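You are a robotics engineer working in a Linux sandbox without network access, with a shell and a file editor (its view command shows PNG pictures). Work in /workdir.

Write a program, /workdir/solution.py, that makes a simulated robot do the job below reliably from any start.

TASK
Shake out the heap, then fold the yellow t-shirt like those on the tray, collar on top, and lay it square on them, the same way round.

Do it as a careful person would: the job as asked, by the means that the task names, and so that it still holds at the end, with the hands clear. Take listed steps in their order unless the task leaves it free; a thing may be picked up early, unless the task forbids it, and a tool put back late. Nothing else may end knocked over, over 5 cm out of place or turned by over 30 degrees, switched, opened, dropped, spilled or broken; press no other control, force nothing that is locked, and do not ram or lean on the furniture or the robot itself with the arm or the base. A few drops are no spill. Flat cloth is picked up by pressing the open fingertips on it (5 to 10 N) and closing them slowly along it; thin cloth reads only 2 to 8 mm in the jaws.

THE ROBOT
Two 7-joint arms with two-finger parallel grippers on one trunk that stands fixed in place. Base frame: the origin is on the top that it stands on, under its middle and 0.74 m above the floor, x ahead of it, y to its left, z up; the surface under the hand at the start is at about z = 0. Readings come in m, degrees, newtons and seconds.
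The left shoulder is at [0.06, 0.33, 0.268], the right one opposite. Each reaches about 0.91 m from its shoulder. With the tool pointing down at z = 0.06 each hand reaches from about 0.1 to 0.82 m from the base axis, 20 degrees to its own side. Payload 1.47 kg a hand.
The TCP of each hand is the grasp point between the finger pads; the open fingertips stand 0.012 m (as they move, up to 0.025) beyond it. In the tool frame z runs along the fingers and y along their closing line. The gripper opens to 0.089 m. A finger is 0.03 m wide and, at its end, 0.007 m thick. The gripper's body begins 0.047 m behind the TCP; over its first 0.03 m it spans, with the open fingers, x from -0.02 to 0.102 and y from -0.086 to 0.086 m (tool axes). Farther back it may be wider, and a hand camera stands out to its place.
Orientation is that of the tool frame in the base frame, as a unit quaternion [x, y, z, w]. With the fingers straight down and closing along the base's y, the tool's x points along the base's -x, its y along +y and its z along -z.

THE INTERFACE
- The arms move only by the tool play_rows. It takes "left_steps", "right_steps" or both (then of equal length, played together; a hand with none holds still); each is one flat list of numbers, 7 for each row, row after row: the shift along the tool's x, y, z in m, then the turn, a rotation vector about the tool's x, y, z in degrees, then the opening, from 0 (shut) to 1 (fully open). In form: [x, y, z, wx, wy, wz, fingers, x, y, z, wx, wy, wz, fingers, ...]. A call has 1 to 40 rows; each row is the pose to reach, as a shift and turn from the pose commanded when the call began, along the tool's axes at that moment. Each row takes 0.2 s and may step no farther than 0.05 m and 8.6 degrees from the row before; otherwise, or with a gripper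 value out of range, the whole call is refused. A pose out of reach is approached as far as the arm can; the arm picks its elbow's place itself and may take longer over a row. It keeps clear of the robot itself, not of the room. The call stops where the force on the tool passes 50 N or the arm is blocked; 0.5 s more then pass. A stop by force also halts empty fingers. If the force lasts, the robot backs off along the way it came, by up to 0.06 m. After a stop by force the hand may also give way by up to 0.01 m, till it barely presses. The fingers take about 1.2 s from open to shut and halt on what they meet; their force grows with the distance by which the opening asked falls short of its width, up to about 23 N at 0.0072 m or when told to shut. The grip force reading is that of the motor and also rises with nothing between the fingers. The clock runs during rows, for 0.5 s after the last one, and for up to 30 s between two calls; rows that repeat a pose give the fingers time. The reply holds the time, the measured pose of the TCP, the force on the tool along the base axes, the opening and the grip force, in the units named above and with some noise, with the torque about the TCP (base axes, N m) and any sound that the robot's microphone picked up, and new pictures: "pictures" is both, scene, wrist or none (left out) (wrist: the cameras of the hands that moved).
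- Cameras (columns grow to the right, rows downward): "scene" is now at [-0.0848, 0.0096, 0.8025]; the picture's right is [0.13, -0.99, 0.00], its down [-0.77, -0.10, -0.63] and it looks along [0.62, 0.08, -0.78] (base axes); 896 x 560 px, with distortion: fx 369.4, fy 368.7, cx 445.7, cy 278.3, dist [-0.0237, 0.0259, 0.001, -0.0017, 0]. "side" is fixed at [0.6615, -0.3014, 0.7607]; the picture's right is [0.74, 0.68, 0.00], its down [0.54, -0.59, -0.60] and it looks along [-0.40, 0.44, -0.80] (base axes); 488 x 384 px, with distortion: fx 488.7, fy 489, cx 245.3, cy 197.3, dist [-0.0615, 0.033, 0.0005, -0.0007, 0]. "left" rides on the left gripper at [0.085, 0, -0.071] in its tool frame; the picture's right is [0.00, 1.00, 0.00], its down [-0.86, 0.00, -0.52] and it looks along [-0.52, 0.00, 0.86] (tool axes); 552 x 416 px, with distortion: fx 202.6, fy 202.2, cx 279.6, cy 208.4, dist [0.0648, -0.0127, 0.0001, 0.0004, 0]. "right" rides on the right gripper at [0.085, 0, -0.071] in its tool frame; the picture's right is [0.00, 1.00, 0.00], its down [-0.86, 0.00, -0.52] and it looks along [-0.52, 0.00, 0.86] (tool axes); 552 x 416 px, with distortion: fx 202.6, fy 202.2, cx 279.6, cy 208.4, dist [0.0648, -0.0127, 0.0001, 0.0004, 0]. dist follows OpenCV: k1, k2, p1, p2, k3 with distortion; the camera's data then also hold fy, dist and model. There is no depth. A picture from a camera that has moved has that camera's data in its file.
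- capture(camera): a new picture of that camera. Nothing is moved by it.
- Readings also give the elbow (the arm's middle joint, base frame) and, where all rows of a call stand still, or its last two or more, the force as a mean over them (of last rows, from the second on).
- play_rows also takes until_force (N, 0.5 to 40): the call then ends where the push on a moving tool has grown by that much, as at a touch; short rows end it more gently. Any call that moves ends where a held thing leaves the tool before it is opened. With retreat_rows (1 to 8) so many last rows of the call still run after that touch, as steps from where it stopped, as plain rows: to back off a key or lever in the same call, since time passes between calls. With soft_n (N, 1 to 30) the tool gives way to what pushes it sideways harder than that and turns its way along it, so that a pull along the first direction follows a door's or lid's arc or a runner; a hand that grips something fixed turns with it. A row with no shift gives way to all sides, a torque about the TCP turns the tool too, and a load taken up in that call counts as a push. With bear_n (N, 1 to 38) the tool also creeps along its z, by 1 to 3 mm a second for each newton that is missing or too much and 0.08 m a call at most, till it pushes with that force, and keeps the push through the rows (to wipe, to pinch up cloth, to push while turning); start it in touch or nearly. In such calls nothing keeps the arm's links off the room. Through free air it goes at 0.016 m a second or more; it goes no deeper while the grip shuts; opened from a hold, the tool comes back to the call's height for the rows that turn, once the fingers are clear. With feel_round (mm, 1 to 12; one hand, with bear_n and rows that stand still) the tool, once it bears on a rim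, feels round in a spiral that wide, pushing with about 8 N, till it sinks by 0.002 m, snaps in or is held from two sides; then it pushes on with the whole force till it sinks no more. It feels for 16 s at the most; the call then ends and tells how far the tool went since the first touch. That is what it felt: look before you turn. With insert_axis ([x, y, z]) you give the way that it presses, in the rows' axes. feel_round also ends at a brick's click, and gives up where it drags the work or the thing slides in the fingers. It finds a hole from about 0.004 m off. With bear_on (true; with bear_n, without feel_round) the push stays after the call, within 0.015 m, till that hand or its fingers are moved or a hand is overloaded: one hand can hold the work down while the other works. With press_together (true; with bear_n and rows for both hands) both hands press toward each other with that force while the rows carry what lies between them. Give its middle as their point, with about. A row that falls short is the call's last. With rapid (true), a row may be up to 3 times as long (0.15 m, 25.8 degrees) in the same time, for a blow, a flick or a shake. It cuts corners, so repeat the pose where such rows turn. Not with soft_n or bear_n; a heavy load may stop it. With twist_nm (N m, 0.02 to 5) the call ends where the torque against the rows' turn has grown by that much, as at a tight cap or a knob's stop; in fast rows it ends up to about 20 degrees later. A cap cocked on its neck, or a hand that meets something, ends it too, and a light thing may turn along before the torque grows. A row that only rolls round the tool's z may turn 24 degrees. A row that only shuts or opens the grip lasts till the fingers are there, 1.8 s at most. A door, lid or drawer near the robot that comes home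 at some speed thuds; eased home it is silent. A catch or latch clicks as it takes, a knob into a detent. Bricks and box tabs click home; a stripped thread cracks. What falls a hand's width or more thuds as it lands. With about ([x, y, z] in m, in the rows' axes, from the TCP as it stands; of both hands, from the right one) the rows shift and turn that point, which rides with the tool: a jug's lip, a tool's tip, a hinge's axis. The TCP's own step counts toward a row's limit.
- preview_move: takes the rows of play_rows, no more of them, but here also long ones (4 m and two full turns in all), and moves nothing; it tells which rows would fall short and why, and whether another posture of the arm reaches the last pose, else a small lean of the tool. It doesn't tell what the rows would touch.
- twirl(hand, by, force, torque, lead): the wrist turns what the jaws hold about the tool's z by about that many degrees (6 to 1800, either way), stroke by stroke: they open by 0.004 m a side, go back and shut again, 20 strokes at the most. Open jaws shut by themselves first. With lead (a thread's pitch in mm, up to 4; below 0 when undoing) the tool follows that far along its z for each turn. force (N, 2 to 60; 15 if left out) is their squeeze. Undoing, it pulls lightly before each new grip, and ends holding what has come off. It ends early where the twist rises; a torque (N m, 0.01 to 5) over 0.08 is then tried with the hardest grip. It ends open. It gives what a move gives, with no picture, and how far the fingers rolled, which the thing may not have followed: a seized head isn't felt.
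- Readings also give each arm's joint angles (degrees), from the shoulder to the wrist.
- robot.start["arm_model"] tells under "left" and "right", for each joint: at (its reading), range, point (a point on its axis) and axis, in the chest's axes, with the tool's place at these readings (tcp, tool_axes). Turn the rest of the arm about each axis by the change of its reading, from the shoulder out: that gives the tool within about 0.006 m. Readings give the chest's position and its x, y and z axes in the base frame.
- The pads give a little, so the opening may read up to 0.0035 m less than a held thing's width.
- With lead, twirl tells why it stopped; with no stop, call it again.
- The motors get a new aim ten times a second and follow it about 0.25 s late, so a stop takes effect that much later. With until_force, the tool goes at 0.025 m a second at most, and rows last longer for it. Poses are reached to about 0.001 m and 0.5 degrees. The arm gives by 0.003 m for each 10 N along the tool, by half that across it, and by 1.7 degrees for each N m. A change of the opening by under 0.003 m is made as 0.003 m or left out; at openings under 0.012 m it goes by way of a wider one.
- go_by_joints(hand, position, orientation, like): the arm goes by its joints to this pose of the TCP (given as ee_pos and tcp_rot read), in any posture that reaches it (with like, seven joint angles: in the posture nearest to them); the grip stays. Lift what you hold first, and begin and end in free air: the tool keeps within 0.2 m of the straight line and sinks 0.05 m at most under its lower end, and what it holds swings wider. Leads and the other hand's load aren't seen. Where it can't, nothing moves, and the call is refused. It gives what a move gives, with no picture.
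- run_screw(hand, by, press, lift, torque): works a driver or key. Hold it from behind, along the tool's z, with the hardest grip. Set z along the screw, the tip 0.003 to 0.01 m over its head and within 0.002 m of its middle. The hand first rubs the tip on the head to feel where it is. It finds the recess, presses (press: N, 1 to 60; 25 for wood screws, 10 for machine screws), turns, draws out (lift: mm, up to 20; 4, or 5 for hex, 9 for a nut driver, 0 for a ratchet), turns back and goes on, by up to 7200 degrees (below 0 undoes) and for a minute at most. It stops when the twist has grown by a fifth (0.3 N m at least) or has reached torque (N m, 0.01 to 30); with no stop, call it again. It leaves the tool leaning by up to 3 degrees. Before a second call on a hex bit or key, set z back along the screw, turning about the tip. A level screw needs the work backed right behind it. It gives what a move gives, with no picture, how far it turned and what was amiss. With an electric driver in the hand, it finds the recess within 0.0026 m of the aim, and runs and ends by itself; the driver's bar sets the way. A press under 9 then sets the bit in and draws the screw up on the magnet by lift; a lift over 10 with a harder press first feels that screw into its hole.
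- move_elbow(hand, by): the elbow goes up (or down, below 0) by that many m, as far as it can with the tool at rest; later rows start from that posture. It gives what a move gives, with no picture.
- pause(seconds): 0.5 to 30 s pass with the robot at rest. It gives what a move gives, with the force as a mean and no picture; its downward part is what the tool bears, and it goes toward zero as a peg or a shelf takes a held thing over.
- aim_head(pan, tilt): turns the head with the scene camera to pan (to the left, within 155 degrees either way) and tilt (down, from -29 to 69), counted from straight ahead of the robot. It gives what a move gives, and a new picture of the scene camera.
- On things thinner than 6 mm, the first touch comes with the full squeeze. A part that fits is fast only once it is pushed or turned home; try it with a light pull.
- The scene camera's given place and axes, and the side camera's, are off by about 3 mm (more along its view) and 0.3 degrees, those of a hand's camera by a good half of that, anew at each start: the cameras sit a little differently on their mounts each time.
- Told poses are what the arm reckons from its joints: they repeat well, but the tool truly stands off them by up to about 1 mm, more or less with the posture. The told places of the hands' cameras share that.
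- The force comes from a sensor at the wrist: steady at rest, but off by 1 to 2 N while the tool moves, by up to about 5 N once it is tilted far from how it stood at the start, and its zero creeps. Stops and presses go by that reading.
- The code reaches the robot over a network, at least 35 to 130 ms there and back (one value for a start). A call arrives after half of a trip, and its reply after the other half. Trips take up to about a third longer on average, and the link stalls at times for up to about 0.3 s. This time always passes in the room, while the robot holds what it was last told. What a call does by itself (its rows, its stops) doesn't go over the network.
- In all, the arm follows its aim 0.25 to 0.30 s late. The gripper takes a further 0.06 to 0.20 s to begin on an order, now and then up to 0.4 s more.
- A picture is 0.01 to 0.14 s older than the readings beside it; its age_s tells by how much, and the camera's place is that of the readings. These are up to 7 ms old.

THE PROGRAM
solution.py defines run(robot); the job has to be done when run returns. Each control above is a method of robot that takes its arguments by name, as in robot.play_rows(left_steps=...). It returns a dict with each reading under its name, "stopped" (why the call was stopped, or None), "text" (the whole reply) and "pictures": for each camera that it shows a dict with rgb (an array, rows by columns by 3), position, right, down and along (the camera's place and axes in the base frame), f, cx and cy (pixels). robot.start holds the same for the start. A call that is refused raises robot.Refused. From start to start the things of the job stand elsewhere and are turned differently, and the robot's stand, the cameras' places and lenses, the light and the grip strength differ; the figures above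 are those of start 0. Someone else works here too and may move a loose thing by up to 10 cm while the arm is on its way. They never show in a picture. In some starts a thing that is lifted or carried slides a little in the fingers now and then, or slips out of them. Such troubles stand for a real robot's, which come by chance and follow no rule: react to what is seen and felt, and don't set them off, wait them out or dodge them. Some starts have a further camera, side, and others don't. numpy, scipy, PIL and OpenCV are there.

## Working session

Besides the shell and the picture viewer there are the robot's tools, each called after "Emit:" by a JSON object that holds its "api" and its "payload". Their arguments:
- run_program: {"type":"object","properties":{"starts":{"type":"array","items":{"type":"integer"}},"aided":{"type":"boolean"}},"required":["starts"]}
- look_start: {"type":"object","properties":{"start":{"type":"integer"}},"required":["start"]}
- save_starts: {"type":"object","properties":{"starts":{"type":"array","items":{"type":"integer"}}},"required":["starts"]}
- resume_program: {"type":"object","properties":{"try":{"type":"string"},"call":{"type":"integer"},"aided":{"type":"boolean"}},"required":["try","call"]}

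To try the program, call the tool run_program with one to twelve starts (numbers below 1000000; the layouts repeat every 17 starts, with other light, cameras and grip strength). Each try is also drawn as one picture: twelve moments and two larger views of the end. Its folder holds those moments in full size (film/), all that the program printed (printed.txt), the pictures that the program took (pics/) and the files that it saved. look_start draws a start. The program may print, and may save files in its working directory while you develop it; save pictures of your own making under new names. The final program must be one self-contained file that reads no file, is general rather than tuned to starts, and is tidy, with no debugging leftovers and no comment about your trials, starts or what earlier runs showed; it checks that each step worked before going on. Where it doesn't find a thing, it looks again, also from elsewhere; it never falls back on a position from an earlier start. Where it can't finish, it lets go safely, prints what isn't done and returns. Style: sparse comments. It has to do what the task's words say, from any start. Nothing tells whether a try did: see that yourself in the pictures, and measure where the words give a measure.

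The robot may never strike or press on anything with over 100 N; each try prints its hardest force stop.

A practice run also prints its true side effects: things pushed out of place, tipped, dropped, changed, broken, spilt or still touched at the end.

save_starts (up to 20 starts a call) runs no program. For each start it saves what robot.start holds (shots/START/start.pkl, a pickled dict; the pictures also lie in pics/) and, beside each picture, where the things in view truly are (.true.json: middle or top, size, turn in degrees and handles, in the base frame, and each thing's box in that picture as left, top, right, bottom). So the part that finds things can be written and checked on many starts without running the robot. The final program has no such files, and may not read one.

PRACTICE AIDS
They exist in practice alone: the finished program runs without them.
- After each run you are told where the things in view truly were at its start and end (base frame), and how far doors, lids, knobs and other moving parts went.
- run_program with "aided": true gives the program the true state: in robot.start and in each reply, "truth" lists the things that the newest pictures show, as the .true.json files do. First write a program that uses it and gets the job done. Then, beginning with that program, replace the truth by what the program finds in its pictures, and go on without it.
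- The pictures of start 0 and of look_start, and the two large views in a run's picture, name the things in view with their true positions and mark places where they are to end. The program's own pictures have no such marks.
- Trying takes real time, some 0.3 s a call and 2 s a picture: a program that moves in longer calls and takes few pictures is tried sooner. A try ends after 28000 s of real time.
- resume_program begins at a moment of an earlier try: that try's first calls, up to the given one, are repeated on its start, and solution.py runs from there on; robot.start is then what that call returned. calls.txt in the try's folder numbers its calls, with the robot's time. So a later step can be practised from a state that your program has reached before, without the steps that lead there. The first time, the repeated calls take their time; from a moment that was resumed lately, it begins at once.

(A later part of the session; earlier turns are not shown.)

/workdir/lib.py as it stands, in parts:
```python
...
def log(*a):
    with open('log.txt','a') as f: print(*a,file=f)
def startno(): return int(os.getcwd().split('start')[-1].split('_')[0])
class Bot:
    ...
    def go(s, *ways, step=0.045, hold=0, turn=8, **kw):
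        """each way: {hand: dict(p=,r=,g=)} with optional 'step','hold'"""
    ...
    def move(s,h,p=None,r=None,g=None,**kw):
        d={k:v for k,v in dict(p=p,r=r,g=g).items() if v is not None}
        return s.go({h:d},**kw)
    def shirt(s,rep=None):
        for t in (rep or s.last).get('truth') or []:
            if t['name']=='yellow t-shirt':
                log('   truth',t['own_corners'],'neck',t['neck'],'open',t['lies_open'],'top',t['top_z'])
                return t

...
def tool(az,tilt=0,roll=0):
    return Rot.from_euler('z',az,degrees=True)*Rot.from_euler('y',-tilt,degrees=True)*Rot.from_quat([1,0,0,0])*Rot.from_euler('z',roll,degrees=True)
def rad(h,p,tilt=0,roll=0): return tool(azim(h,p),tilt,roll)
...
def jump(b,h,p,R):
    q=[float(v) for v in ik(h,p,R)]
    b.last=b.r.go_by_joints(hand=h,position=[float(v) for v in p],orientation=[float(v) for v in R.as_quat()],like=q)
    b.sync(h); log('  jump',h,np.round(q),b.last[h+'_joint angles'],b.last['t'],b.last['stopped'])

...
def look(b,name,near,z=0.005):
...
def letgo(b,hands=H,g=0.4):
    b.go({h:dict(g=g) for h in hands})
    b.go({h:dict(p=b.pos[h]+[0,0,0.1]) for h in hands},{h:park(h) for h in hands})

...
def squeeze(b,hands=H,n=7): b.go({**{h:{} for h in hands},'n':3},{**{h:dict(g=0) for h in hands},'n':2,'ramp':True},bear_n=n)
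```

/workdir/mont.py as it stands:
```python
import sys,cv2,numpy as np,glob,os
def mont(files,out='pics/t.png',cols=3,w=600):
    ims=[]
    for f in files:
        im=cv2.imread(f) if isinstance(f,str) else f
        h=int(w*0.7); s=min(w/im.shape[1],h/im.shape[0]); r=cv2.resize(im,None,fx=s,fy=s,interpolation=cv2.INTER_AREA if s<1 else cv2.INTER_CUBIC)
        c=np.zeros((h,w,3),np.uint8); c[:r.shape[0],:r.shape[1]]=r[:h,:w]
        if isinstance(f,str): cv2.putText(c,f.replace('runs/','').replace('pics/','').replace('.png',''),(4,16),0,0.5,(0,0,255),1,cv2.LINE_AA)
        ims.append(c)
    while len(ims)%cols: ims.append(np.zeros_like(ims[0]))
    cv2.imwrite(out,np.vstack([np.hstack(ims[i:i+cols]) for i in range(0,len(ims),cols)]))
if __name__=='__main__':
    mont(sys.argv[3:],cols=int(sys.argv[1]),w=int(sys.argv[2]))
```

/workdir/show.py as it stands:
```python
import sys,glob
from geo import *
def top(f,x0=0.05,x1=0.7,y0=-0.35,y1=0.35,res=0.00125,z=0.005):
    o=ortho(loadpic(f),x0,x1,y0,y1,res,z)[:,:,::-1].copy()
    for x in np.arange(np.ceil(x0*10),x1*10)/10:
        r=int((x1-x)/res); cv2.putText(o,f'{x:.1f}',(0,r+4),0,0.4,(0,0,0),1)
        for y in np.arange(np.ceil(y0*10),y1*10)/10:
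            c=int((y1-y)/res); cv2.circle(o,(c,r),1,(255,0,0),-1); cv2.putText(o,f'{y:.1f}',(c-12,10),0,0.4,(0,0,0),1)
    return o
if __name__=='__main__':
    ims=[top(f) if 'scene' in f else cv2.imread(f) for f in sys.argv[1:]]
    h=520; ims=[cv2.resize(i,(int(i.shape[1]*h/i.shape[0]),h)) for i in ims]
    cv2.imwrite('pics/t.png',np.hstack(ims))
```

View /workdir/pics/t.png

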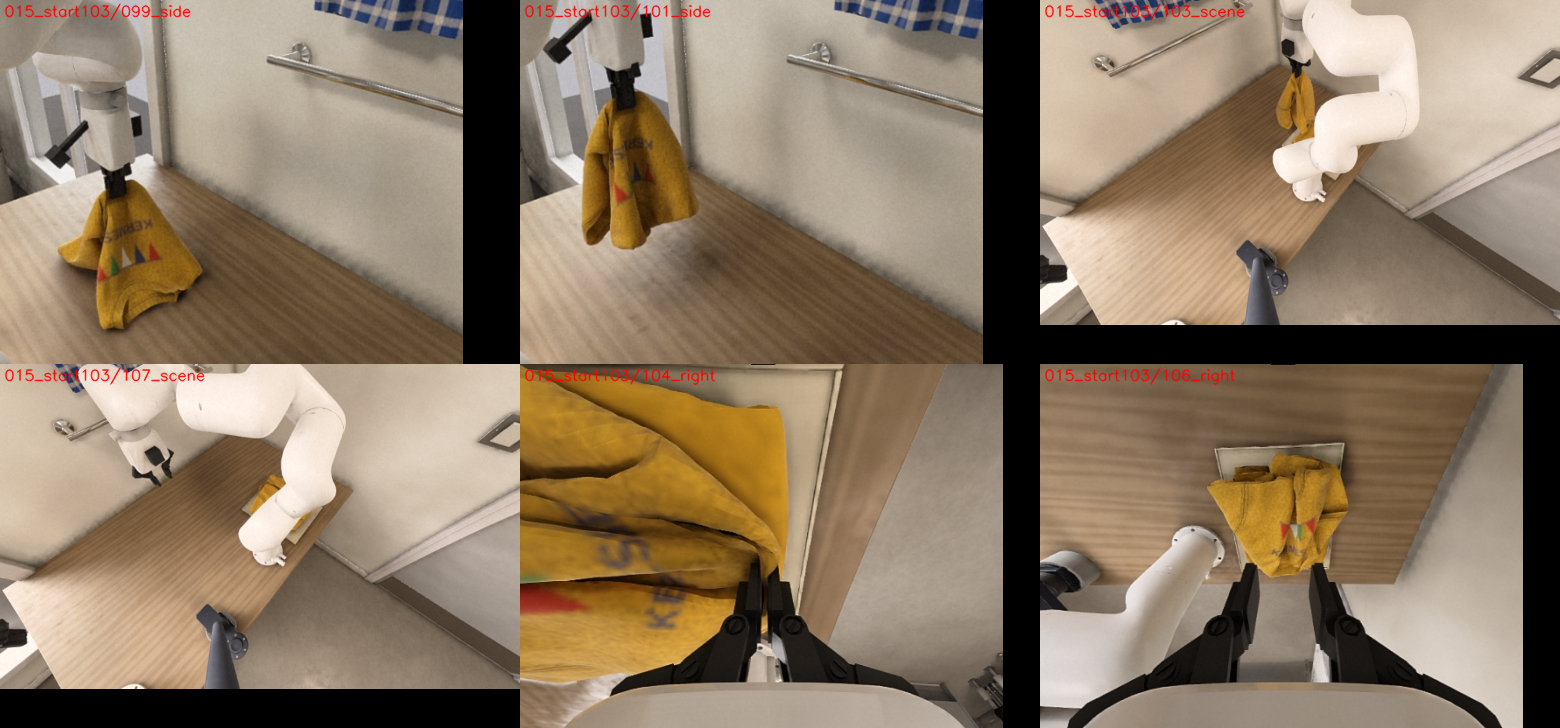

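```bash
cd /workdir; python3 - <<'EOF'
import json,glob,os,numpy as np
L={}
for d in sorted(os.listdir('shots'),key=int):
    for f in glob.glob(f'shots/{d}/**/*.true.json',recursive=True):
        T=json.load(open(f)); T=T if isinstance(T,list) else T.get('things',T)
        for t in T:
            if 'tray' in t['name'] or 'folded' in t['name']:
                L.setdefault(int(d)%17,{}).setdefault(t['name']+str(round(t['centre'][2],2)),set()).add((tuple(t['centre']),t.get('yaw',t.get('turn')),int(d)))
            if t['name']=='yellow t-shirt': L.setdefault(int(d)%17,{})['heap']=t['centre']
for k in sorted(L):
    top=[v for n,v in L[k].items() if n.startswith('folded') and n.endswith('0.04')]
    if not top: print(k,'none',L[k]['heap']); continue
    S=sorted(top[0]); c,yaw,_=S[0]; c=np.array(c[:2]); a=np.radians(yaw+90); e=np.array([np.cos(a),np.sin(a)]); n=np.array([-e[1],e[0]])
    cs=[c+e*0.122*i+n*0.1*j for i in (1,-1) for j in (1,-1)]
    print(k,c,round(yaw+90),'nuniq',len({(s[0],s[1]) for s in S}),'left dist collar n/f, fold n/f',np.round([np.linalg.norm(p-[0.06,0.33]) for p in cs],2),'right',np.round([np.linalg.norm(p-[0.06,-0.33]) for p in cs],2),'heap',L[k]['heap'][:2])
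f=glob.glob('shots/0/**/*scene.true.json',recursive=True)[0]; print(open(f).read()[:1500])
EOF
```

```text
0 [ 0.488 -0.517] 48 nuniq 1 left dist collar n/f, fold n/f [0.82 1.01 0.91 1.09] right [0.44 0.61 0.34 0.54] heap [0.56, 0.013]
1 [ 0.136 -0.548] 3 nuniq 2 left dist collar n/f, fold n/f [0.8  0.99 0.79 0.99] right [0.22 0.37 0.13 0.33] heap [0.571, -0.273]
2 [ 0.352 -0.426] 33 nuniq 1 left dist collar n/f, fold n/f [0.69 0.89 0.75 0.94] right [0.34 0.46 0.16 0.35] heap [0.532, -0.021]
3 [ 0.378 -0.43 ] 39 nuniq 1 left dist collar n/f, fold n/f [0.7  0.9  0.78 0.96] right [0.35 0.49 0.19 0.38] heap [0.492, 0.102]
4 none [0.481, -0.291, 0.038]
5 [ 0.097 -0.607] -22 nuniq 1 left dist collar n/f, fold n/f [0.91 1.08 0.8  0.99] right [0.3  0.43 0.14 0.34] heap [0.36, -0.205]
6 [ 0.346 -0.415] 35 nuniq 1 left dist collar n/f, fold n/f [0.68 0.88 0.74 0.93] right [0.34 0.45 0.15 0.34] heap [0.536, -0.026]
7 none [0.551, -0.001, 0.038]
8 none [0.394, -0.218, 0.038]
9 none [0.51, -0.041, 0.038]
10 [ 0.332 -0.402] 36 nuniq 1 left dist collar n/f, fold n/f [0.66 0.86 0.73 0.91] right [0.32 0.44 0.13 0.32] heap [0.397, 0.15]
11 none [0.467, 0.079, 0.038]
12 none [0.546, -0.012, 0.038]
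13 [ 0.385 -0.527] 47 nuniq 1 left dist collar n/f, fold n/f [0.78 0.96 0.89 1.06] right [0.34 0.51 0.28 0.47] heap [0.474, -0.042]
14 [ 0.431 -0.542] 61 nuniq 1 left dist collar n/f, fold n/f [0.79 0.96 0.96 1.1 ] right [0.35 0.54 0.35 0.54] heap [0.548, 0.015]
15 [ 0.41  -0.473] 68 nuniq 1 left dist collar n/f, fold n/f [0.72 0.88 0.9  1.03] right [0.3  0.49 0.3  0.49] heap [0.544, -0.004]
16 none [0.338, -0.163, 0.038]
{"time_s": 0.0, "things": [{"name": "yellow t-shirt", "centre": [0.56, 0.013, 0.038], "corners": [[0.438, -0.003, 0.009], [0.644, -0.041, 0.007], [0.684, 0.031, 0.007], [0.471, 0.084, 0.009]], "top_z": 0.135, "own_corners": [[0.63, 0.061, 0.002], [0.575, -0.01, 0.002], [0.48, 0.076, 0.001], [0.653, -0.003, 0.001]], "lies_open": 0.17, "neck": [0.454, -0.002, 0.001], "box": [439, 242, 502, 315]}]}
```

```bash
cd /workdir; cat > solution.py <<'EOF'
import sys; sys.path.insert(0,'/workdir')
from lib import *
def at(y,z,dx=0,**kw): return {'left':dict(p=[0.325-dx,y,z]),'right':dict(p=[0.49+dx,y,z]),**kw}
def run(robot):
    b=Bot(robot)
    jump(b,'right',[0.49,0.005,0.15],tool(0))
    jump(b,'left',[0.28,0.05,0.15],tool(180))
    w=at(0.005,0.12)
    for h in H: w[h]['g']=0.45
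    b.go(w,at(0.005,0.033))
    squeeze(b)
    b.go(at(-0.04,0.15,0.003),at(-0.12,0.29,0.003),hold=3,pictures='scene'); b.shirt(); robot.capture(camera='side')
    b.go(at(-0.12,0.26,0.003),at(-0.06,0.235,0.003),at(0.03,0.16,0.003),at(0.10,0.08,0.003),at(0.125,0.04,0.003),step=0.03); robot.capture(camera='side')
    letgo(b,g=0.3)
    P=look(b,'o1',np.array([0.4,0])); t=b.shirt()
    robot.capture(camera='side')
    p=np.array([0.407,P[:,1].max()-0.03]); h='left'
    b.go({h:dict(p=[*p,0.12],r=tool(0),g=0.6)},{h:dict(p=[*p,0.037])})
    squeeze(b,[h])
    b.go({h:dict(p=[*(p+[0,0.05]),0.1])},step=0.025); robot.capture(camera='side')
    b.go({h:dict(p=[*(p+[0,0.22]),0.1])},step=0.025,pictures='scene'); robot.capture(camera='side')
    b.go({h:dict(p=[*(p+[0,0.26]),0.04])},step=0.025)
    letgo(b,[h])
    P=look(b,'o2',np.array([0.4,0.2]))
EOF
```

```text
(no output)
```

Emit:
{"api": "resume_program", "payload": {"try": "014_start103", "call": 64, "aided": true}}

```text
start 103: the program ran to its end; ended at 214 s after 22 calls; force stops 0; side effects: none; picture: runs/016_start103/film.png
truly, at the start (base frame, m): yellow t-shirt middle [0.571, -0.273, 0.038], its own corners (two of the hem, then the upper outer ends) [[0.651, -0.302, 0.002], [0.561, -0.299, 0.002], [0.576, -0.172, 0.001], [0.611, -0.359, 0.001]], the middle of its top edge [0.497, -0.195, 0.001], 17% lying open; tea towel middle [0.684, -0.399, 0.635], its own corners [[0.69, -0.611, 0.483], [0.699, -0.195, 0.475], [0.674, -0.193, 0.481], [0.667, -0.595, 0.47]], 6% lying open
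truly, at the end (base frame, m): yellow t-shirt middle [0.402, 0.3, 0.012], its own corners (two of the hem, then the upper outer ends) [[0.519, 0.199, 0.012], [0.33, 0.193, 0.005], [0.384, 0.259, 0.005], [0.409, 0.253, 0.018]], the middle of its top edge [0.391, 0.178, 0.002], 30% lying open; folded yellow t-shirt middle [0.137, -0.548, 0.039], turned -87.0 degrees; folded yellow t-shirt middle [0.147, -0.541, 0.018], turned -89.0 degrees; cream parts tray middle [0.142, -0.545, 0.006], turned -88.0 degrees
```

```bash
cd /workdir; R=runs/$(ls -t runs | head -1); echo $R; cut -c1-200 $R/log.txt; tail -1 $R/calls.txt;  python3 mont.py 4 420 $(ls $R/pics/*side.png | tail -5) $R/o1.png $R/o2.png $(ls $R/pics/*scene.png | tail -2| head -1)
```

```text
runs/016_start103
  jump right [ 38.  19.   0. 106.   0.  55.  38.] [37.2, 18.8, 0.7, 106.1, -0.1, 55.3, 38.0] 174.9 None
  jump left [  52.  -16.    0.  147.    0.   49. -128.] [52.5, -15.5, -0.5, 146.7, -0.3, 49.0, -127.8] 178.4 None
  left t=180.0 real=9 p=[0.3257, 0.0045, 0.033] err=0.001/1 F=[-0.1, -0.3, 0.1] w=0.0401 q=[51, 12, 0, 139, 1, 29, -130] 
  right t=180.0 real=9 p=[0.4908, 0.0054, 0.0333] err=0.001/0 F=[-0.6, 0.8, 0.3] w=0.0396 q=[37, 30, 1, 111, -1, 39, 38] 
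  left t=187.0 real=66 p=[0.3272, 0.0027, 0.0299] err=0.004/0 F=[-0.9, -1.1, 7.5] w=0.0072 q=[51, 13, 0, 139, 0, 28, -130] 
  right t=187.0 real=66 p=[0.4919, 0.0074, 0.0299] err=0.004/0 F=[-1.5, 1.2, 7.2] w=0.006 q=[37, 31, 1, 110, -1, 39, 38] 
  left t=189.6 real=91 p=[0.3206, -0.1193, 0.2858] err=0.004/0 F=[0.1, -0.4, -0.1] w=0.0067 q=[54, 8, 6, 98, -1, 74, -120] 
  right t=189.6 real=91 p=[0.4928, -0.1213, 0.2858] err=0.004/0 F=[-1.0, 0.7, -0.6] w=0.0053 q=[28, 0, -3, 107, 0, 73, 26] 
   truth [[0.512, -0.114, 0.039], [0.336, -0.118, 0.04], [0.386, -0.101, 0.104], [0.41, -0.145, 0.118]] neck [0.391, -0.151, 0.038] open 0.1 top 0.275
  left t=193.2 real=123 p=[0.3228, 0.1246, 0.0398] err=0.001/0 F=[-0.2, -0.4, 1.0] w=0.0067 q=[42, -2, -4, 157, 0, 25, -142] 
  right t=193.2 real=123 p=[0.4934, 0.1263, 0.0412] err=0.002/0 F=[-0.8, 0.5, 1.6] w=0.0053 q=[43, 43, 4, 86, -4, 51, 49] 
  left t=194.5 real=131 p=[0.3228, 0.1246, 0.0398] err=0.000/0 F=[-0.3, -0.1, 0.5] w=0.0269 q=[42, -2, -4, 157, 0, 25, -142] 
  right t=194.5 real=131 p=[0.4931, 0.1254, 0.0407] err=0.001/0 F=[-0.6, 0.9, 0.4] w=0.0269 q=[43, 43, 4, 86, -4, 50, 49] 
  left t=199.9 real=139 p=[0.2508, 0.2801, 0.3505] err=0.001/0 F=[-0.2, -0.3, 0.4] w=0.0883 q=[-3, -56, 9, 138, 7, 98, -12] 
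  right t=199.9 real=139 p=[0.2988, -0.3599, 0.3503] err=0.001/0 F=[-0.5, 0.6, -0.2] w=0.0888 q=[22, -49, -17, 134, -13, 94, 17] 
   truth [[0.524, -0.071, 0.009], [0.332, -0.077, 0.004], [0.385, -0.016, 0.005], [0.411, -0.021, 0.018]] neck [0.391, -0.097, 0.002] open 0.31 top 0.039
   truth [[0.524, -0.071, 0.009], [0.332, -0.077, 0.004], [0.385, -0.016, 0.005], [0.411, -0.021, 0.018]] neck [0.391, -0.097, 0.002] open 0.31 top 0.039
  left t=202.6 real=146 p=[0.4061, 0.1161, 0.0366] err=0.001/0 F=[-0.8, -0.6, 0.3] w=0.0535 q=[-11, 13, 41, 142, -17, 30, 44] 
  left t=205.6 real=165 p=[0.4089, 0.1152, 0.029] err=0.008/0 F=[0.0, -1.4, 6.8] w=0.0067 q=[-10, 15, 39, 141, -20, 28, 46] 
  left t=207.0 real=173 p=[0.4048, 0.1669, 0.0964] err=0.004/0 F=[-0.4, -0.3, -0.1] w=0.0067 q=[-18, -5, 43, 146, 6, 39, 21] 
  left t=209.1 real=186 p=[0.4062, 0.3364, 0.1003] err=0.001/0 F=[-0.3, -0.4, -0.3] w=0.0067 q=[-25, -12, 25, 152, 8, 39, -7] 
  left t=210.3 real=194 p=[0.4071, 0.3751, 0.0396] err=0.001/0 F=[0.0, -0.4, 0.1] w=0.0067 q=[-30, 0, 22, 154, -1, 26, -7] 
  left t=211.5 real=200 p=[0.4069, 0.3751, 0.0394] err=0.000/0 F=[-0.3, -0.1, 0.3] w=0.0355 q=[-30, 0, 22, 154, -1, 26, -7] 
  left t=214.1 real=206 p=[0.2484, 0.2802, 0.3496] err=0.002/0 F=[-0.3, -0.1, 0.2] w=0.0888 q=[-16, -59, 15, 138, 13, 100, -20] 
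   truth [[0.519, 0.199, 0.012], [0.33, 0.193, 0.005], [0.384, 0.259, 0.005], [0.409, 0.253, 0.018]] neck [0.391, 0.178, 0.002] open 0.3 top 0.037
86 214.2 s capture
```

View /workdir/pics/t.png

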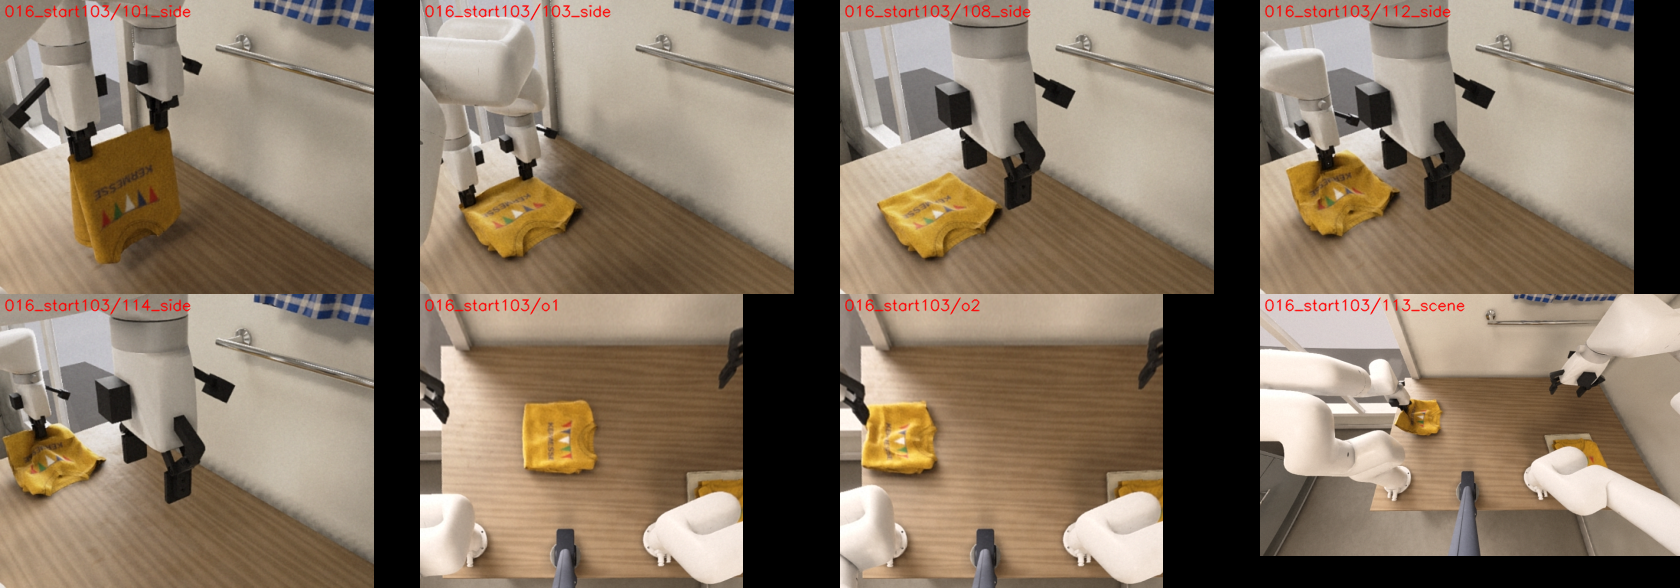

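```bash
cd /workdir; R=runs/016_start103; sed -n 65,90p $R/calls.txt | tr '\n' ';'; ls $R/pics/*scene.png; python3 - <<'EOF'
from show import *
R='runs/016_start103/pics/'
fs=sorted(glob.glob(R+'*scene.png'))
a=top(fs[-3],0.25,0.57,-0.15,0.2,0.0007,0.015); b=top(fs[-1],0.25,0.57,0.12,0.47,0.0007,0.015)
s=cv2.imread(R+'114_side.png')[130:360,0:230]; s=cv2.resize(s,(a.shape[0],a.shape[0]),interpolation=cv2.INTER_CUBIC)
cv2.imwrite('pics/t.png',np.hstack([a,s,b]))
EOF
```

```text
65 174.9 s go_by_joints;66 178.4 s go_by_joints;67 180.0 s play_rows;68 187.0 s play_rows;69 189.6 s play_rows;70 189.6 s capture;71 193.2 s play_rows;72 193.2 s capture;73 194.5 s play_rows;74 199.9 s play_rows;75 199.9 s capture;76 200.0 s capture;77 202.6 s play_rows;78 205.6 s play_rows;79 207.0 s play_rows;80 207.1 s capture;81 209.1 s play_rows;82 209.1 s capture;83 210.3 s play_rows;84 211.5 s play_rows;85 214.1 s play_rows;86 214.2 s capture;runs/016_start103/pics/100_scene.png
runs/016_start103/pics/107_scene.png
runs/016_start103/pics/113_scene.png
runs/016_start103/pics/118_scene.png
```

View /workdir/pics/t.png

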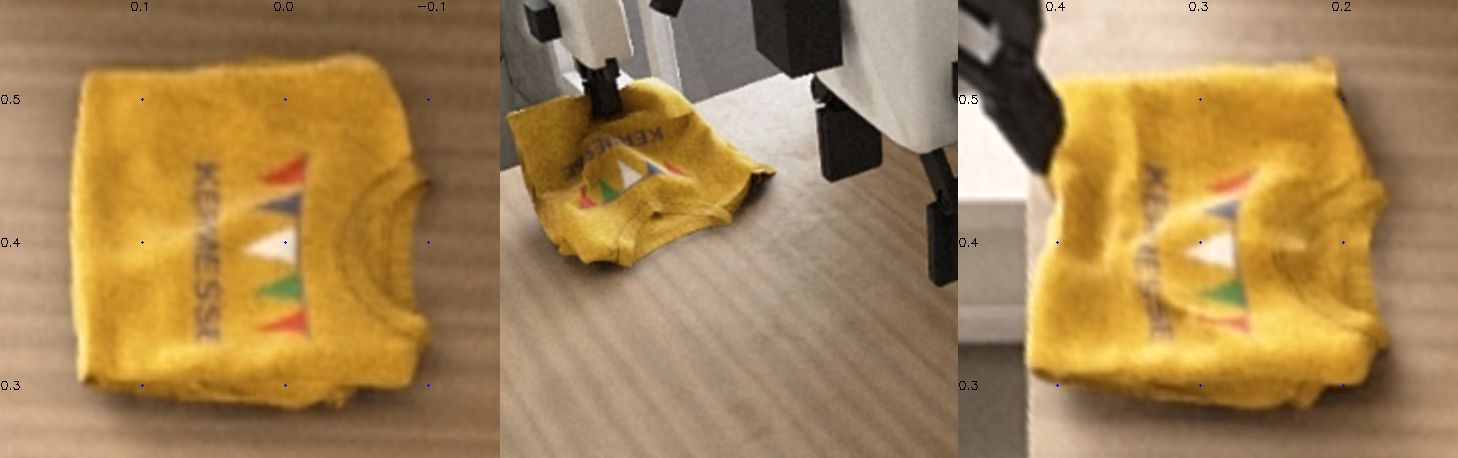

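```bash
cd /workdir; cat > solution.py <<'EOF'
import sys; sys.path.insert(0,'/workdir')
from lib import *
def run(robot):
    b=Bot(robot); h='right'
    p=np.array([0.41,0.135])
    jump(b,h,[*p,0.15],tool(175))
    b.go({h:dict(p=[*p,0.03],r=tool(180),g=0.7)})
    squeeze(b,[h],5)
    b.go({h:dict(p=[0.41,0.09,0.12])},{h:dict(p=[0.41,0.0,0.2])},step=0.025); robot.capture(camera='side')
    b.go({h:dict(p=[0.41,-0.08,0.33])},step=0.025,hold=3,pictures='scene'); robot.capture(camera='side')
    b.go({h:dict(p=[0.42,-0.2,0.34],r=tool(90))},{h:dict(p=[0.4,-0.4,0.34],r=tool(0))},{h:dict(p=[0.29,-0.54,0.33],r=tool(-87))},hold=4)
    robot.aim_head(pan=-50,tilt=60)
    e=np.array([np.cos(np.radians(3)),np.sin(np.radians(3))]); c=np.array([0.14,-0.545])
    W=[(0.14,0.305),(0.08,0.285),(-0.01,0.21),(-0.08,0.13),(-0.11,0.088)]
    b.go(*[{h:dict(p=[*(c+s*e),z])} for s,z in W],step=0.025,pictures='both')
    b.go({h:dict(g=0.4)})
    b.go({h:dict(p=b.pos[h]+[0,0,0.2])},{h:dict(p=[0.17,-0.58,0.28],r=tool(0))},pictures='both')
    b.shirt()
EOF
```

```text
(no output)
```

Emit:
{"api": "resume_program", "payload": {"try": "016_start103", "call": 76, "aided": true}}

```text
start 103: the program ran to its end; ended at 233 s after 12 calls; force stops 0; side effects: none; picture: runs/017_start103/film.png
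truly, at the start (base frame, m): yellow t-shirt middle [0.571, -0.273, 0.038], its own corners (two of the hem, then the upper outer ends) [[0.651, -0.302, 0.002], [0.561, -0.299, 0.002], [0.576, -0.172, 0.001], [0.611, -0.359, 0.001]], the middle of its top edge [0.497, -0.195, 0.001], 17% lying open; tea towel middle [0.684, -0.399, 0.635], its own corners [[0.69, -0.611, 0.483], [0.699, -0.195, 0.475], [0.674, -0.193, 0.481], [0.667, -0.595, 0.47]], 6% lying open
truly, at the end (base frame, m): yellow t-shirt middle [0.161, -0.543, 0.067], its own corners (two of the hem, then the upper outer ends) [[0.252, -0.505, 0.055], [0.238, -0.5, 0.051], [0.259, -0.64, 0.015], [0.208, -0.532, 0.071]], the middle of its top edge [0.253, -0.576, 0.055], 25% lying open; folded yellow t-shirt middle [0.136, -0.548, 0.039], turned -87.0 degrees; folded yellow t-shirt middle [0.147, -0.541, 0.018], turned -89.0 degrees; cream parts tray middle [0.142, -0.545, 0.006], turned -88.0 degrees
```

```bash
cd /workdir; R=runs/$(ls -t runs | head -1); echo $R; cut -c1-200 $R/log.txt; tail -1 $R/calls.txt;  python3 mont.py 3 520 $(ls $R/pics/*side.png | tail -2) $(ls $R/pics/*scene.png | tail -4| head -2)  $(ls $R/pics/*right.png | tail -2)
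```

```text
runs/017_start103
  jump right [  53.   25.    0.   96.    0.   58. -122.] [50.0, 25.8, 3.6, 95.7, -1.9, 58.8, -120.6] 203.5 None
  right t=204.7 real=6 p=[0.4101, 0.1361, 0.0302] err=0.001/0 F=[-0.4, 0.6, -0.2] w=0.0619 q=[50, 36, 3, 100, -3, 43, -125] 
  right t=208.1 real=26 p=[0.4115, 0.1369, 0.0293] err=0.002/1 F=[-0.6, 1.3, 5.5] w=0.0036 q=[50, 36, 3, 101, -3, 43, -125] 
  right t=210.9 real=44 p=[0.4091, -0.0009, 0.197] err=0.003/0 F=[-0.6, 0.7, -0.6] w=0.0036 q=[40, 4, 3, 118, 0, 58, -136] 
  right t=213.5 real=60 p=[0.4105, -0.0798, 0.3298] err=0.001/0 F=[-0.8, 0.7, -0.6] w=0.0036 q=[36, -10, 0, 111, 0, 79, -144] 
  right t=222.0 real=99 p=[0.2907, -0.5403, 0.3301] err=0.001/0 F=[-0.8, 1.3, -0.8] w=0.0036 q=[-29, -33, -10, 130, -6, 83, 50] 
  right t=227.9 real=131 p=[0.0313, -0.5506, 0.0872] err=0.001/0 F=[-0.2, 1.1, 0.3] w=0.0036 q=[-58, -52, -50, 173, -46, 57, 22] 
  right t=229.3 real=140 p=[0.0313, -0.5504, 0.087] err=0.000/0 F=[-1.1, 0.8, -0.1] w=0.0355 q=[-58, -52, -50, 173, -46, 57, 22] 
  right t=233.1 real=151 p=[0.1698, -0.5804, 0.2803] err=0.001/0 F=[-1.0, 0.8, -0.1] w=0.0355 q=[-14, -54, -35, 142, -28, 87, -36] 
   truth [[0.252, -0.505, 0.055], [0.238, -0.5, 0.051], [0.259, -0.64, 0.015], [0.208, -0.532, 0.071]] neck [0.253, -0.576, 0.055] open 0.25 top 0.098
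88 233.1 s play_rows
```

View /workdir/pics/t.png

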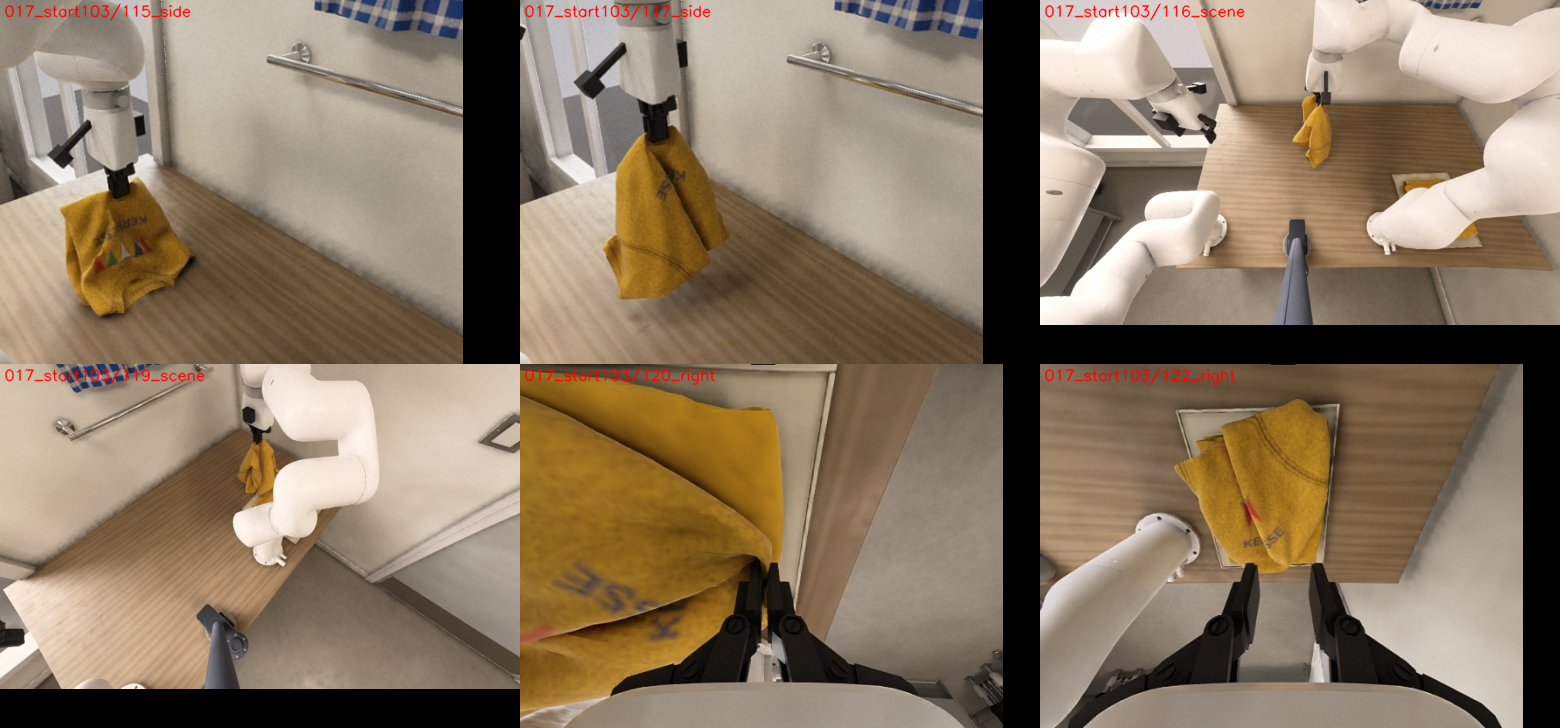

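```bash
cd /workdir; python3 - <<'EOF'
import pickle,numpy as np
d=pickle.load(open('shots/0/start.pkl','rb')); print(d['arm_model']['right']['range'],d['arm_model']['left']['range'])
EOF
cat > solution.py <<'EOF'
import sys; sys.path.insert(0,'/workdir')
from lib import *
def tray(b,rep):
    for t in rep.get('truth') or []:
        if 'tray' in t['name'] or 'folded' in t['name']: log('   ',t['name'],t['centre'],t.get('size'),t.get('yaw'))
    return [t for t in rep.get('truth') or [] if 'tray' in t['name']]
def run(robot):
    b=Bot(robot); h='right'; k=startno()
    jump(b,h,[0.35,-0.15,0.3],rad(h,[0.35,-0.15]))
    robot.aim_head(pan=-45,tilt=60)
    if k%17 in (1,):
        p=[0.17,-0.6,0.25]; jump(b,h,p,tool(-40))
        t=tray(b,robot.capture(camera='right'))[0]
    else: t=tray(b,robot.capture(camera='scene'))[0]
    c=np.array(t['centre'][:2]); a=t['yaw']+90; e=np.array([np.cos(np.radians(a)),np.sin(np.radians(a))]); n=np.array([-e[1],e[0]])
    if k%17==1:
        p=c-e*0.19-n*0.0; d=e; R=tool(a+180)
    else:
        p=c-n*0.165; d=n; R=tool(a-90)
    g=[1,0.6][k//17%2]
    b.go({h:dict(p=[*p,0.2],r=R,g=g)},{h:dict(p=[*p,0.04])},pictures='wrist')
    b.move(h,[*p,0.0],until_force=3); z=b.pos[h][2]+0.003
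    b.move(h,[*p,z])
    for s in (0.04,0.06,0.12,0.2):
        b.go({h:dict(p=[*(p+d*s),z])},step=0.015,pictures='both'); tray(b,b.last)
    b.go({h:dict(p=[*(p+d*0.17),z])},{h:dict(p=[*(p+d*0.17),0.25])},pictures='both'); tray(b,b.last)
EOF
```

```text
[[-175.0, 175.0], [-116.0, 118.0], [-175.0, 175.0], [-3.0, 181.0], [-175.0, 175.0], [-95.0, 178.0], [-175.0, 175.0]] [[-175.0, 175.0], [-116.0, 118.0], [-175.0, 175.0], [-3.0, 181.0], [-175.0, 175.0], [-95.0, 178.0], [-175.0, 175.0]]
```

Emit:
{"api": "run_program", "payload": {"starts": [0,1,17,14], "aided": true}}

```text
start 0: the program crashed; ended at 6 s after 3 calls; force stops 0; side effects: none; picture: runs/018_start0/film.png
truly, at the start (base frame, m): yellow t-shirt middle [0.56, 0.013, 0.038], its own corners (two of the hem, then the upper outer ends) [[0.63, 0.061, 0.002], [0.575, -0.01, 0.002], [0.48, 0.076, 0.001], [0.653, -0.003, 0.001]], the middle of its top edge [0.454, -0.002, 0.001], 17% lying open
truly, at the end (base frame, m): yellow t-shirt middle [0.56, 0.013, 0.038], its own corners (two of the hem, then the upper outer ends) [[0.63, 0.061, 0.002], [0.575, -0.01, 0.002], [0.48, 0.076, 0.001], [0.653, -0.003, 0.001]], the middle of its top edge [0.454, -0.002, 0.001], 17% lying open
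Traceback (most recent call last):
  File "solution.py", line 14, in run
    else: t=tray(b,robot.capture(camera='scene'))[0]
            ~~~~~~~~~~~~~~~~~~~~~~~~~~~~~~~~~~~~~^^^
IndexError: list index out of range

start 1: the program ran to its end; ended at 24 s after 12 calls; force stops 0; side effects: tee tray was pushed out of place; picture: runs/018_start1/film.png
truly, at the start (base frame, m): yellow t-shirt middle [0.571, -0.273, 0.038], its own corners (two of the hem, then the upper outer ends) [[0.651, -0.302, 0.002], [0.561, -0.299, 0.002], [0.576, -0.172, 0.001], [0.611, -0.359, 0.001]], the middle of its top edge [0.497, -0.195, 0.001], 17% lying open; folded yellow t-shirt middle [0.137, -0.548, 0.039], turned -87.0 degrees; folded yellow t-shirt middle [0.147, -0.541, 0.018], turned -89.0 degrees
truly, at the end (base frame, m): yellow t-shirt middle [0.571, -0.273, 0.038], its own corners (two of the hem, then the upper outer ends) [[0.651, -0.302, 0.002], [0.561, -0.299, 0.002], [0.576, -0.172, 0.001], [0.611, -0.359, 0.001]], the middle of its top edge [0.497, -0.195, 0.001], 17% lying open; folded yellow t-shirt middle [0.311, -0.544, 0.039], turned -87.0 degrees; folded yellow t-shirt middle [0.321, -0.539, 0.018], turned -90.0 degrees; cream parts tray middle [0.317, -0.542, 0.006], turned -89.0 degrees

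start 17: the program crashed; ended at 5 s after 3 calls; force stops 0; side effects: none; picture: runs/018_start17/film.png
truly, at the start (base frame, m): yellow t-shirt middle [0.56, 0.013, 0.038], its own corners (two of the hem, then the upper outer ends) [[0.63, 0.061, 0.002], [0.575, -0.01, 0.002], [0.48, 0.076, 0.001], [0.653, -0.003, 0.001]], the middle of its top edge [0.454, -0.002, 0.001], 17% lying open; tea towel middle [0.695, -0.011, 0.635], its own corners [[0.85, -0.156, 0.483], [0.561, 0.144, 0.475], [0.543, 0.128, 0.481], [0.822, -0.162, 0.47]], 6% lying open
truly, at the end (base frame, m): yellow t-shirt middle [0.56, 0.013, 0.038], its own corners (two of the hem, then the upper outer ends) [[0.63, 0.061, 0.002], [0.575, -0.01, 0.002], [0.48, 0.076, 0.001], [0.653, -0.003, 0.001]], the middle of its top edge [0.454, -0.002, 0.001], 17% lying open
Traceback (most recent call last):
  File "solution.py", line 14, in run
    else: t=tray(b,robot.capture(camera='scene'))[0]
            ~~~~~~~~~~~~~~~~~~~~~~~~~~~~~~~~~~~~~^^^
IndexError: list index out of range

start 14: the program crashed; ended at 6 s after 3 calls; force stops 0; side effects: none; picture: runs/018_start14/film.png
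truly, at the start (base frame, m): yellow t-shirt middle [0.548, 0.015, 0.038], its own corners (two of the hem, then the upper outer ends) [[0.621, 0.058, 0.002], [0.561, -0.009, 0.002], [0.473, 0.085, 0.001], [0.639, -0.008, 0.001]], the middle of its top edge [0.44, 0.009, 0.001], 17% lying open; folded yellow t-shirt middle [0.431, -0.542, 0.039], turned -29.0 degrees; folded yellow t-shirt middle [0.429, -0.526, 0.018], turned -31.0 degrees
truly, at the end (base frame, m): yellow t-shirt middle [0.548, 0.015, 0.038], its own corners (two of the hem, then the upper outer ends) [[0.621, 0.058, 0.002], [0.561, -0.009, 0.002], [0.473, 0.085, 0.001], [0.639, -0.008, 0.001]], the middle of its top edge [0.44, 0.009, 0.001], 17% lying open
Traceback (most recent call last):
  File "solution.py", line 14, in run
    else: t=tray(b,robot.capture(camera='scene'))[0]
            ~~~~~~~~~~~~~~~~~~~~~~~~~~~~~~~~~~~~~^^^
IndexError: list index out of range
```

```bash
cd /workdir; for R in runs/018_start0 runs/018_start1; do echo $R; cut -c1-160 $R/log.txt; done; python3 mont.py 4 420 $(ls runs/018_start0/pics/*right.png | tail -4) $(ls runs/018_start1/pics/*right.png | tail -4)
```

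```text
runs/018_start0
  jump right [ 32. -27.   0. 131.   0.  76.   0.] [29.9, -26.8, 1.6, 130.6, 0.7, 76.3, -0.6] 3.5 None
runs/018_start1
  jump right [ 32. -27.   0. 131.   0.  76.   0.] [32.5, -26.7, -0.5, 130.4, -0.2, 76.5, 0.0] 3.5 None
  jump right [-68. -37.   0. 146.   0.  71. -28.] [-65.4, -37.1, -2.2, 145.8, -1.2, 71.1, -27.0] 7.7 None
    folded yellow t-shirt [0.137, -0.548, 0.039] [0.215, 0.244, 0.021] -87.0
    folded yellow t-shirt [0.147, -0.541, 0.018] [0.215, 0.244, 0.021] -89.0
    cream parts tray [0.142, -0.545, 0.006] [0.245, 0.3, 0.011] -88.0
  right t=12.9 real=15 p=[-0.0483, -0.5501, 0.0407] err=0.002/1 F=[0.1, 0.0, 0.2] w=0.0888 q=[-116, -20, 0, 174, -1, 26, 63] 
  right t=15.0 real=18 p=[-0.0475, -0.5526, 0.0121] err=0.012/0 F=[0.0, 0.9, 1.4] w=0.0888 q=[-116, -10, 0, 174, -1, 16, 64] stopped in row 1 (right hand): the 
  right t=15.8 real=18 p=[-0.0483, -0.5515, 0.015] err=0.000/0 F=[-0.1, 0.0, -0.1] w=0.0888 q=[-116, -11, 0, 174, -1, 18, 64] 
  right t=17.0 real=21 p=[-0.008, -0.5499, 0.0158] err=0.001/0 F=[-3.9, -0.6, 0.4] w=0.0888 q=[-110, -15, 5, 177, 2, 18, 70] 
    folded yellow t-shirt [0.151, -0.549, 0.039] [0.215, 0.244, 0.021] -87.0
    cream parts tray [0.157, -0.546, 0.006] [0.245, 0.3, 0.011] -88.0
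    folded yellow t-shirt [0.161, -0.543, 0.018] [0.215, 0.244, 0.021] -90.0
  right t=18.0 real=23 p=[0.0113, -0.5488, 0.0154] err=0.001/0 F=[-4.6, 0.3, 2.2] w=0.0888 q=[-107, -16, 7, 178, 4, 18, 74] 
    folded yellow t-shirt [0.17, -0.549, 0.039] [0.215, 0.244, 0.021] -87.0
    cream parts tray [0.176, -0.546, 0.006] [0.245, 0.3, 0.011] -88.0
    folded yellow t-shirt [0.18, -0.543, 0.018] [0.215, 0.244, 0.021] -90.0
  right t=19.6 real=26 p=[0.0726, -0.5471, 0.015] err=0.001/0 F=[-4.2, 0.1, 1.3] w=0.0888 q=[-95, -18, 14, 179, 12, 19, 85] 
    folded yellow t-shirt [0.232, -0.547, 0.039] [0.215, 0.244, 0.021] -87.0
    cream parts tray [0.237, -0.544, 0.006] [0.245, 0.3, 0.011] -89.0
    folded yellow t-shirt [0.241, -0.541, 0.018] [0.215, 0.244, 0.021] -90.0
  right t=21.5 real=30 p=[0.1523, -0.5445, 0.0151] err=0.000/0 F=[-6.7, 0.0, 4.6] w=0.0888 q=[-84, -14, 24, 176, 17, 19, 101] 
    folded yellow t-shirt [0.311, -0.544, 0.039] [0.215, 0.244, 0.021] -87.0
    cream parts tray [0.317, -0.542, 0.006] [0.245, 0.3, 0.011] -89.0
    folded yellow t-shirt [0.321, -0.539, 0.018] [0.215, 0.244, 0.021] -90.0
  right t=23.5 real=33 p=[0.1208, -0.5452, 0.2493] err=0.001/0 F=[-0.4, 0.0, 0.1] w=0.0888 q=[-89, -54, 11, 154, 9, 80, 94] 
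    folded yellow t-shirt [0.311, -0.544, 0.039] [0.215, 0.244, 0.021] -87.0
    folded yellow t-shirt [0.321, -0.539, 0.018] [0.215, 0.244, 0.021] -90.0
    cream parts tray [0.317, -0.542, 0.006] [0.245, 0.3, 0.011] -89.0
```

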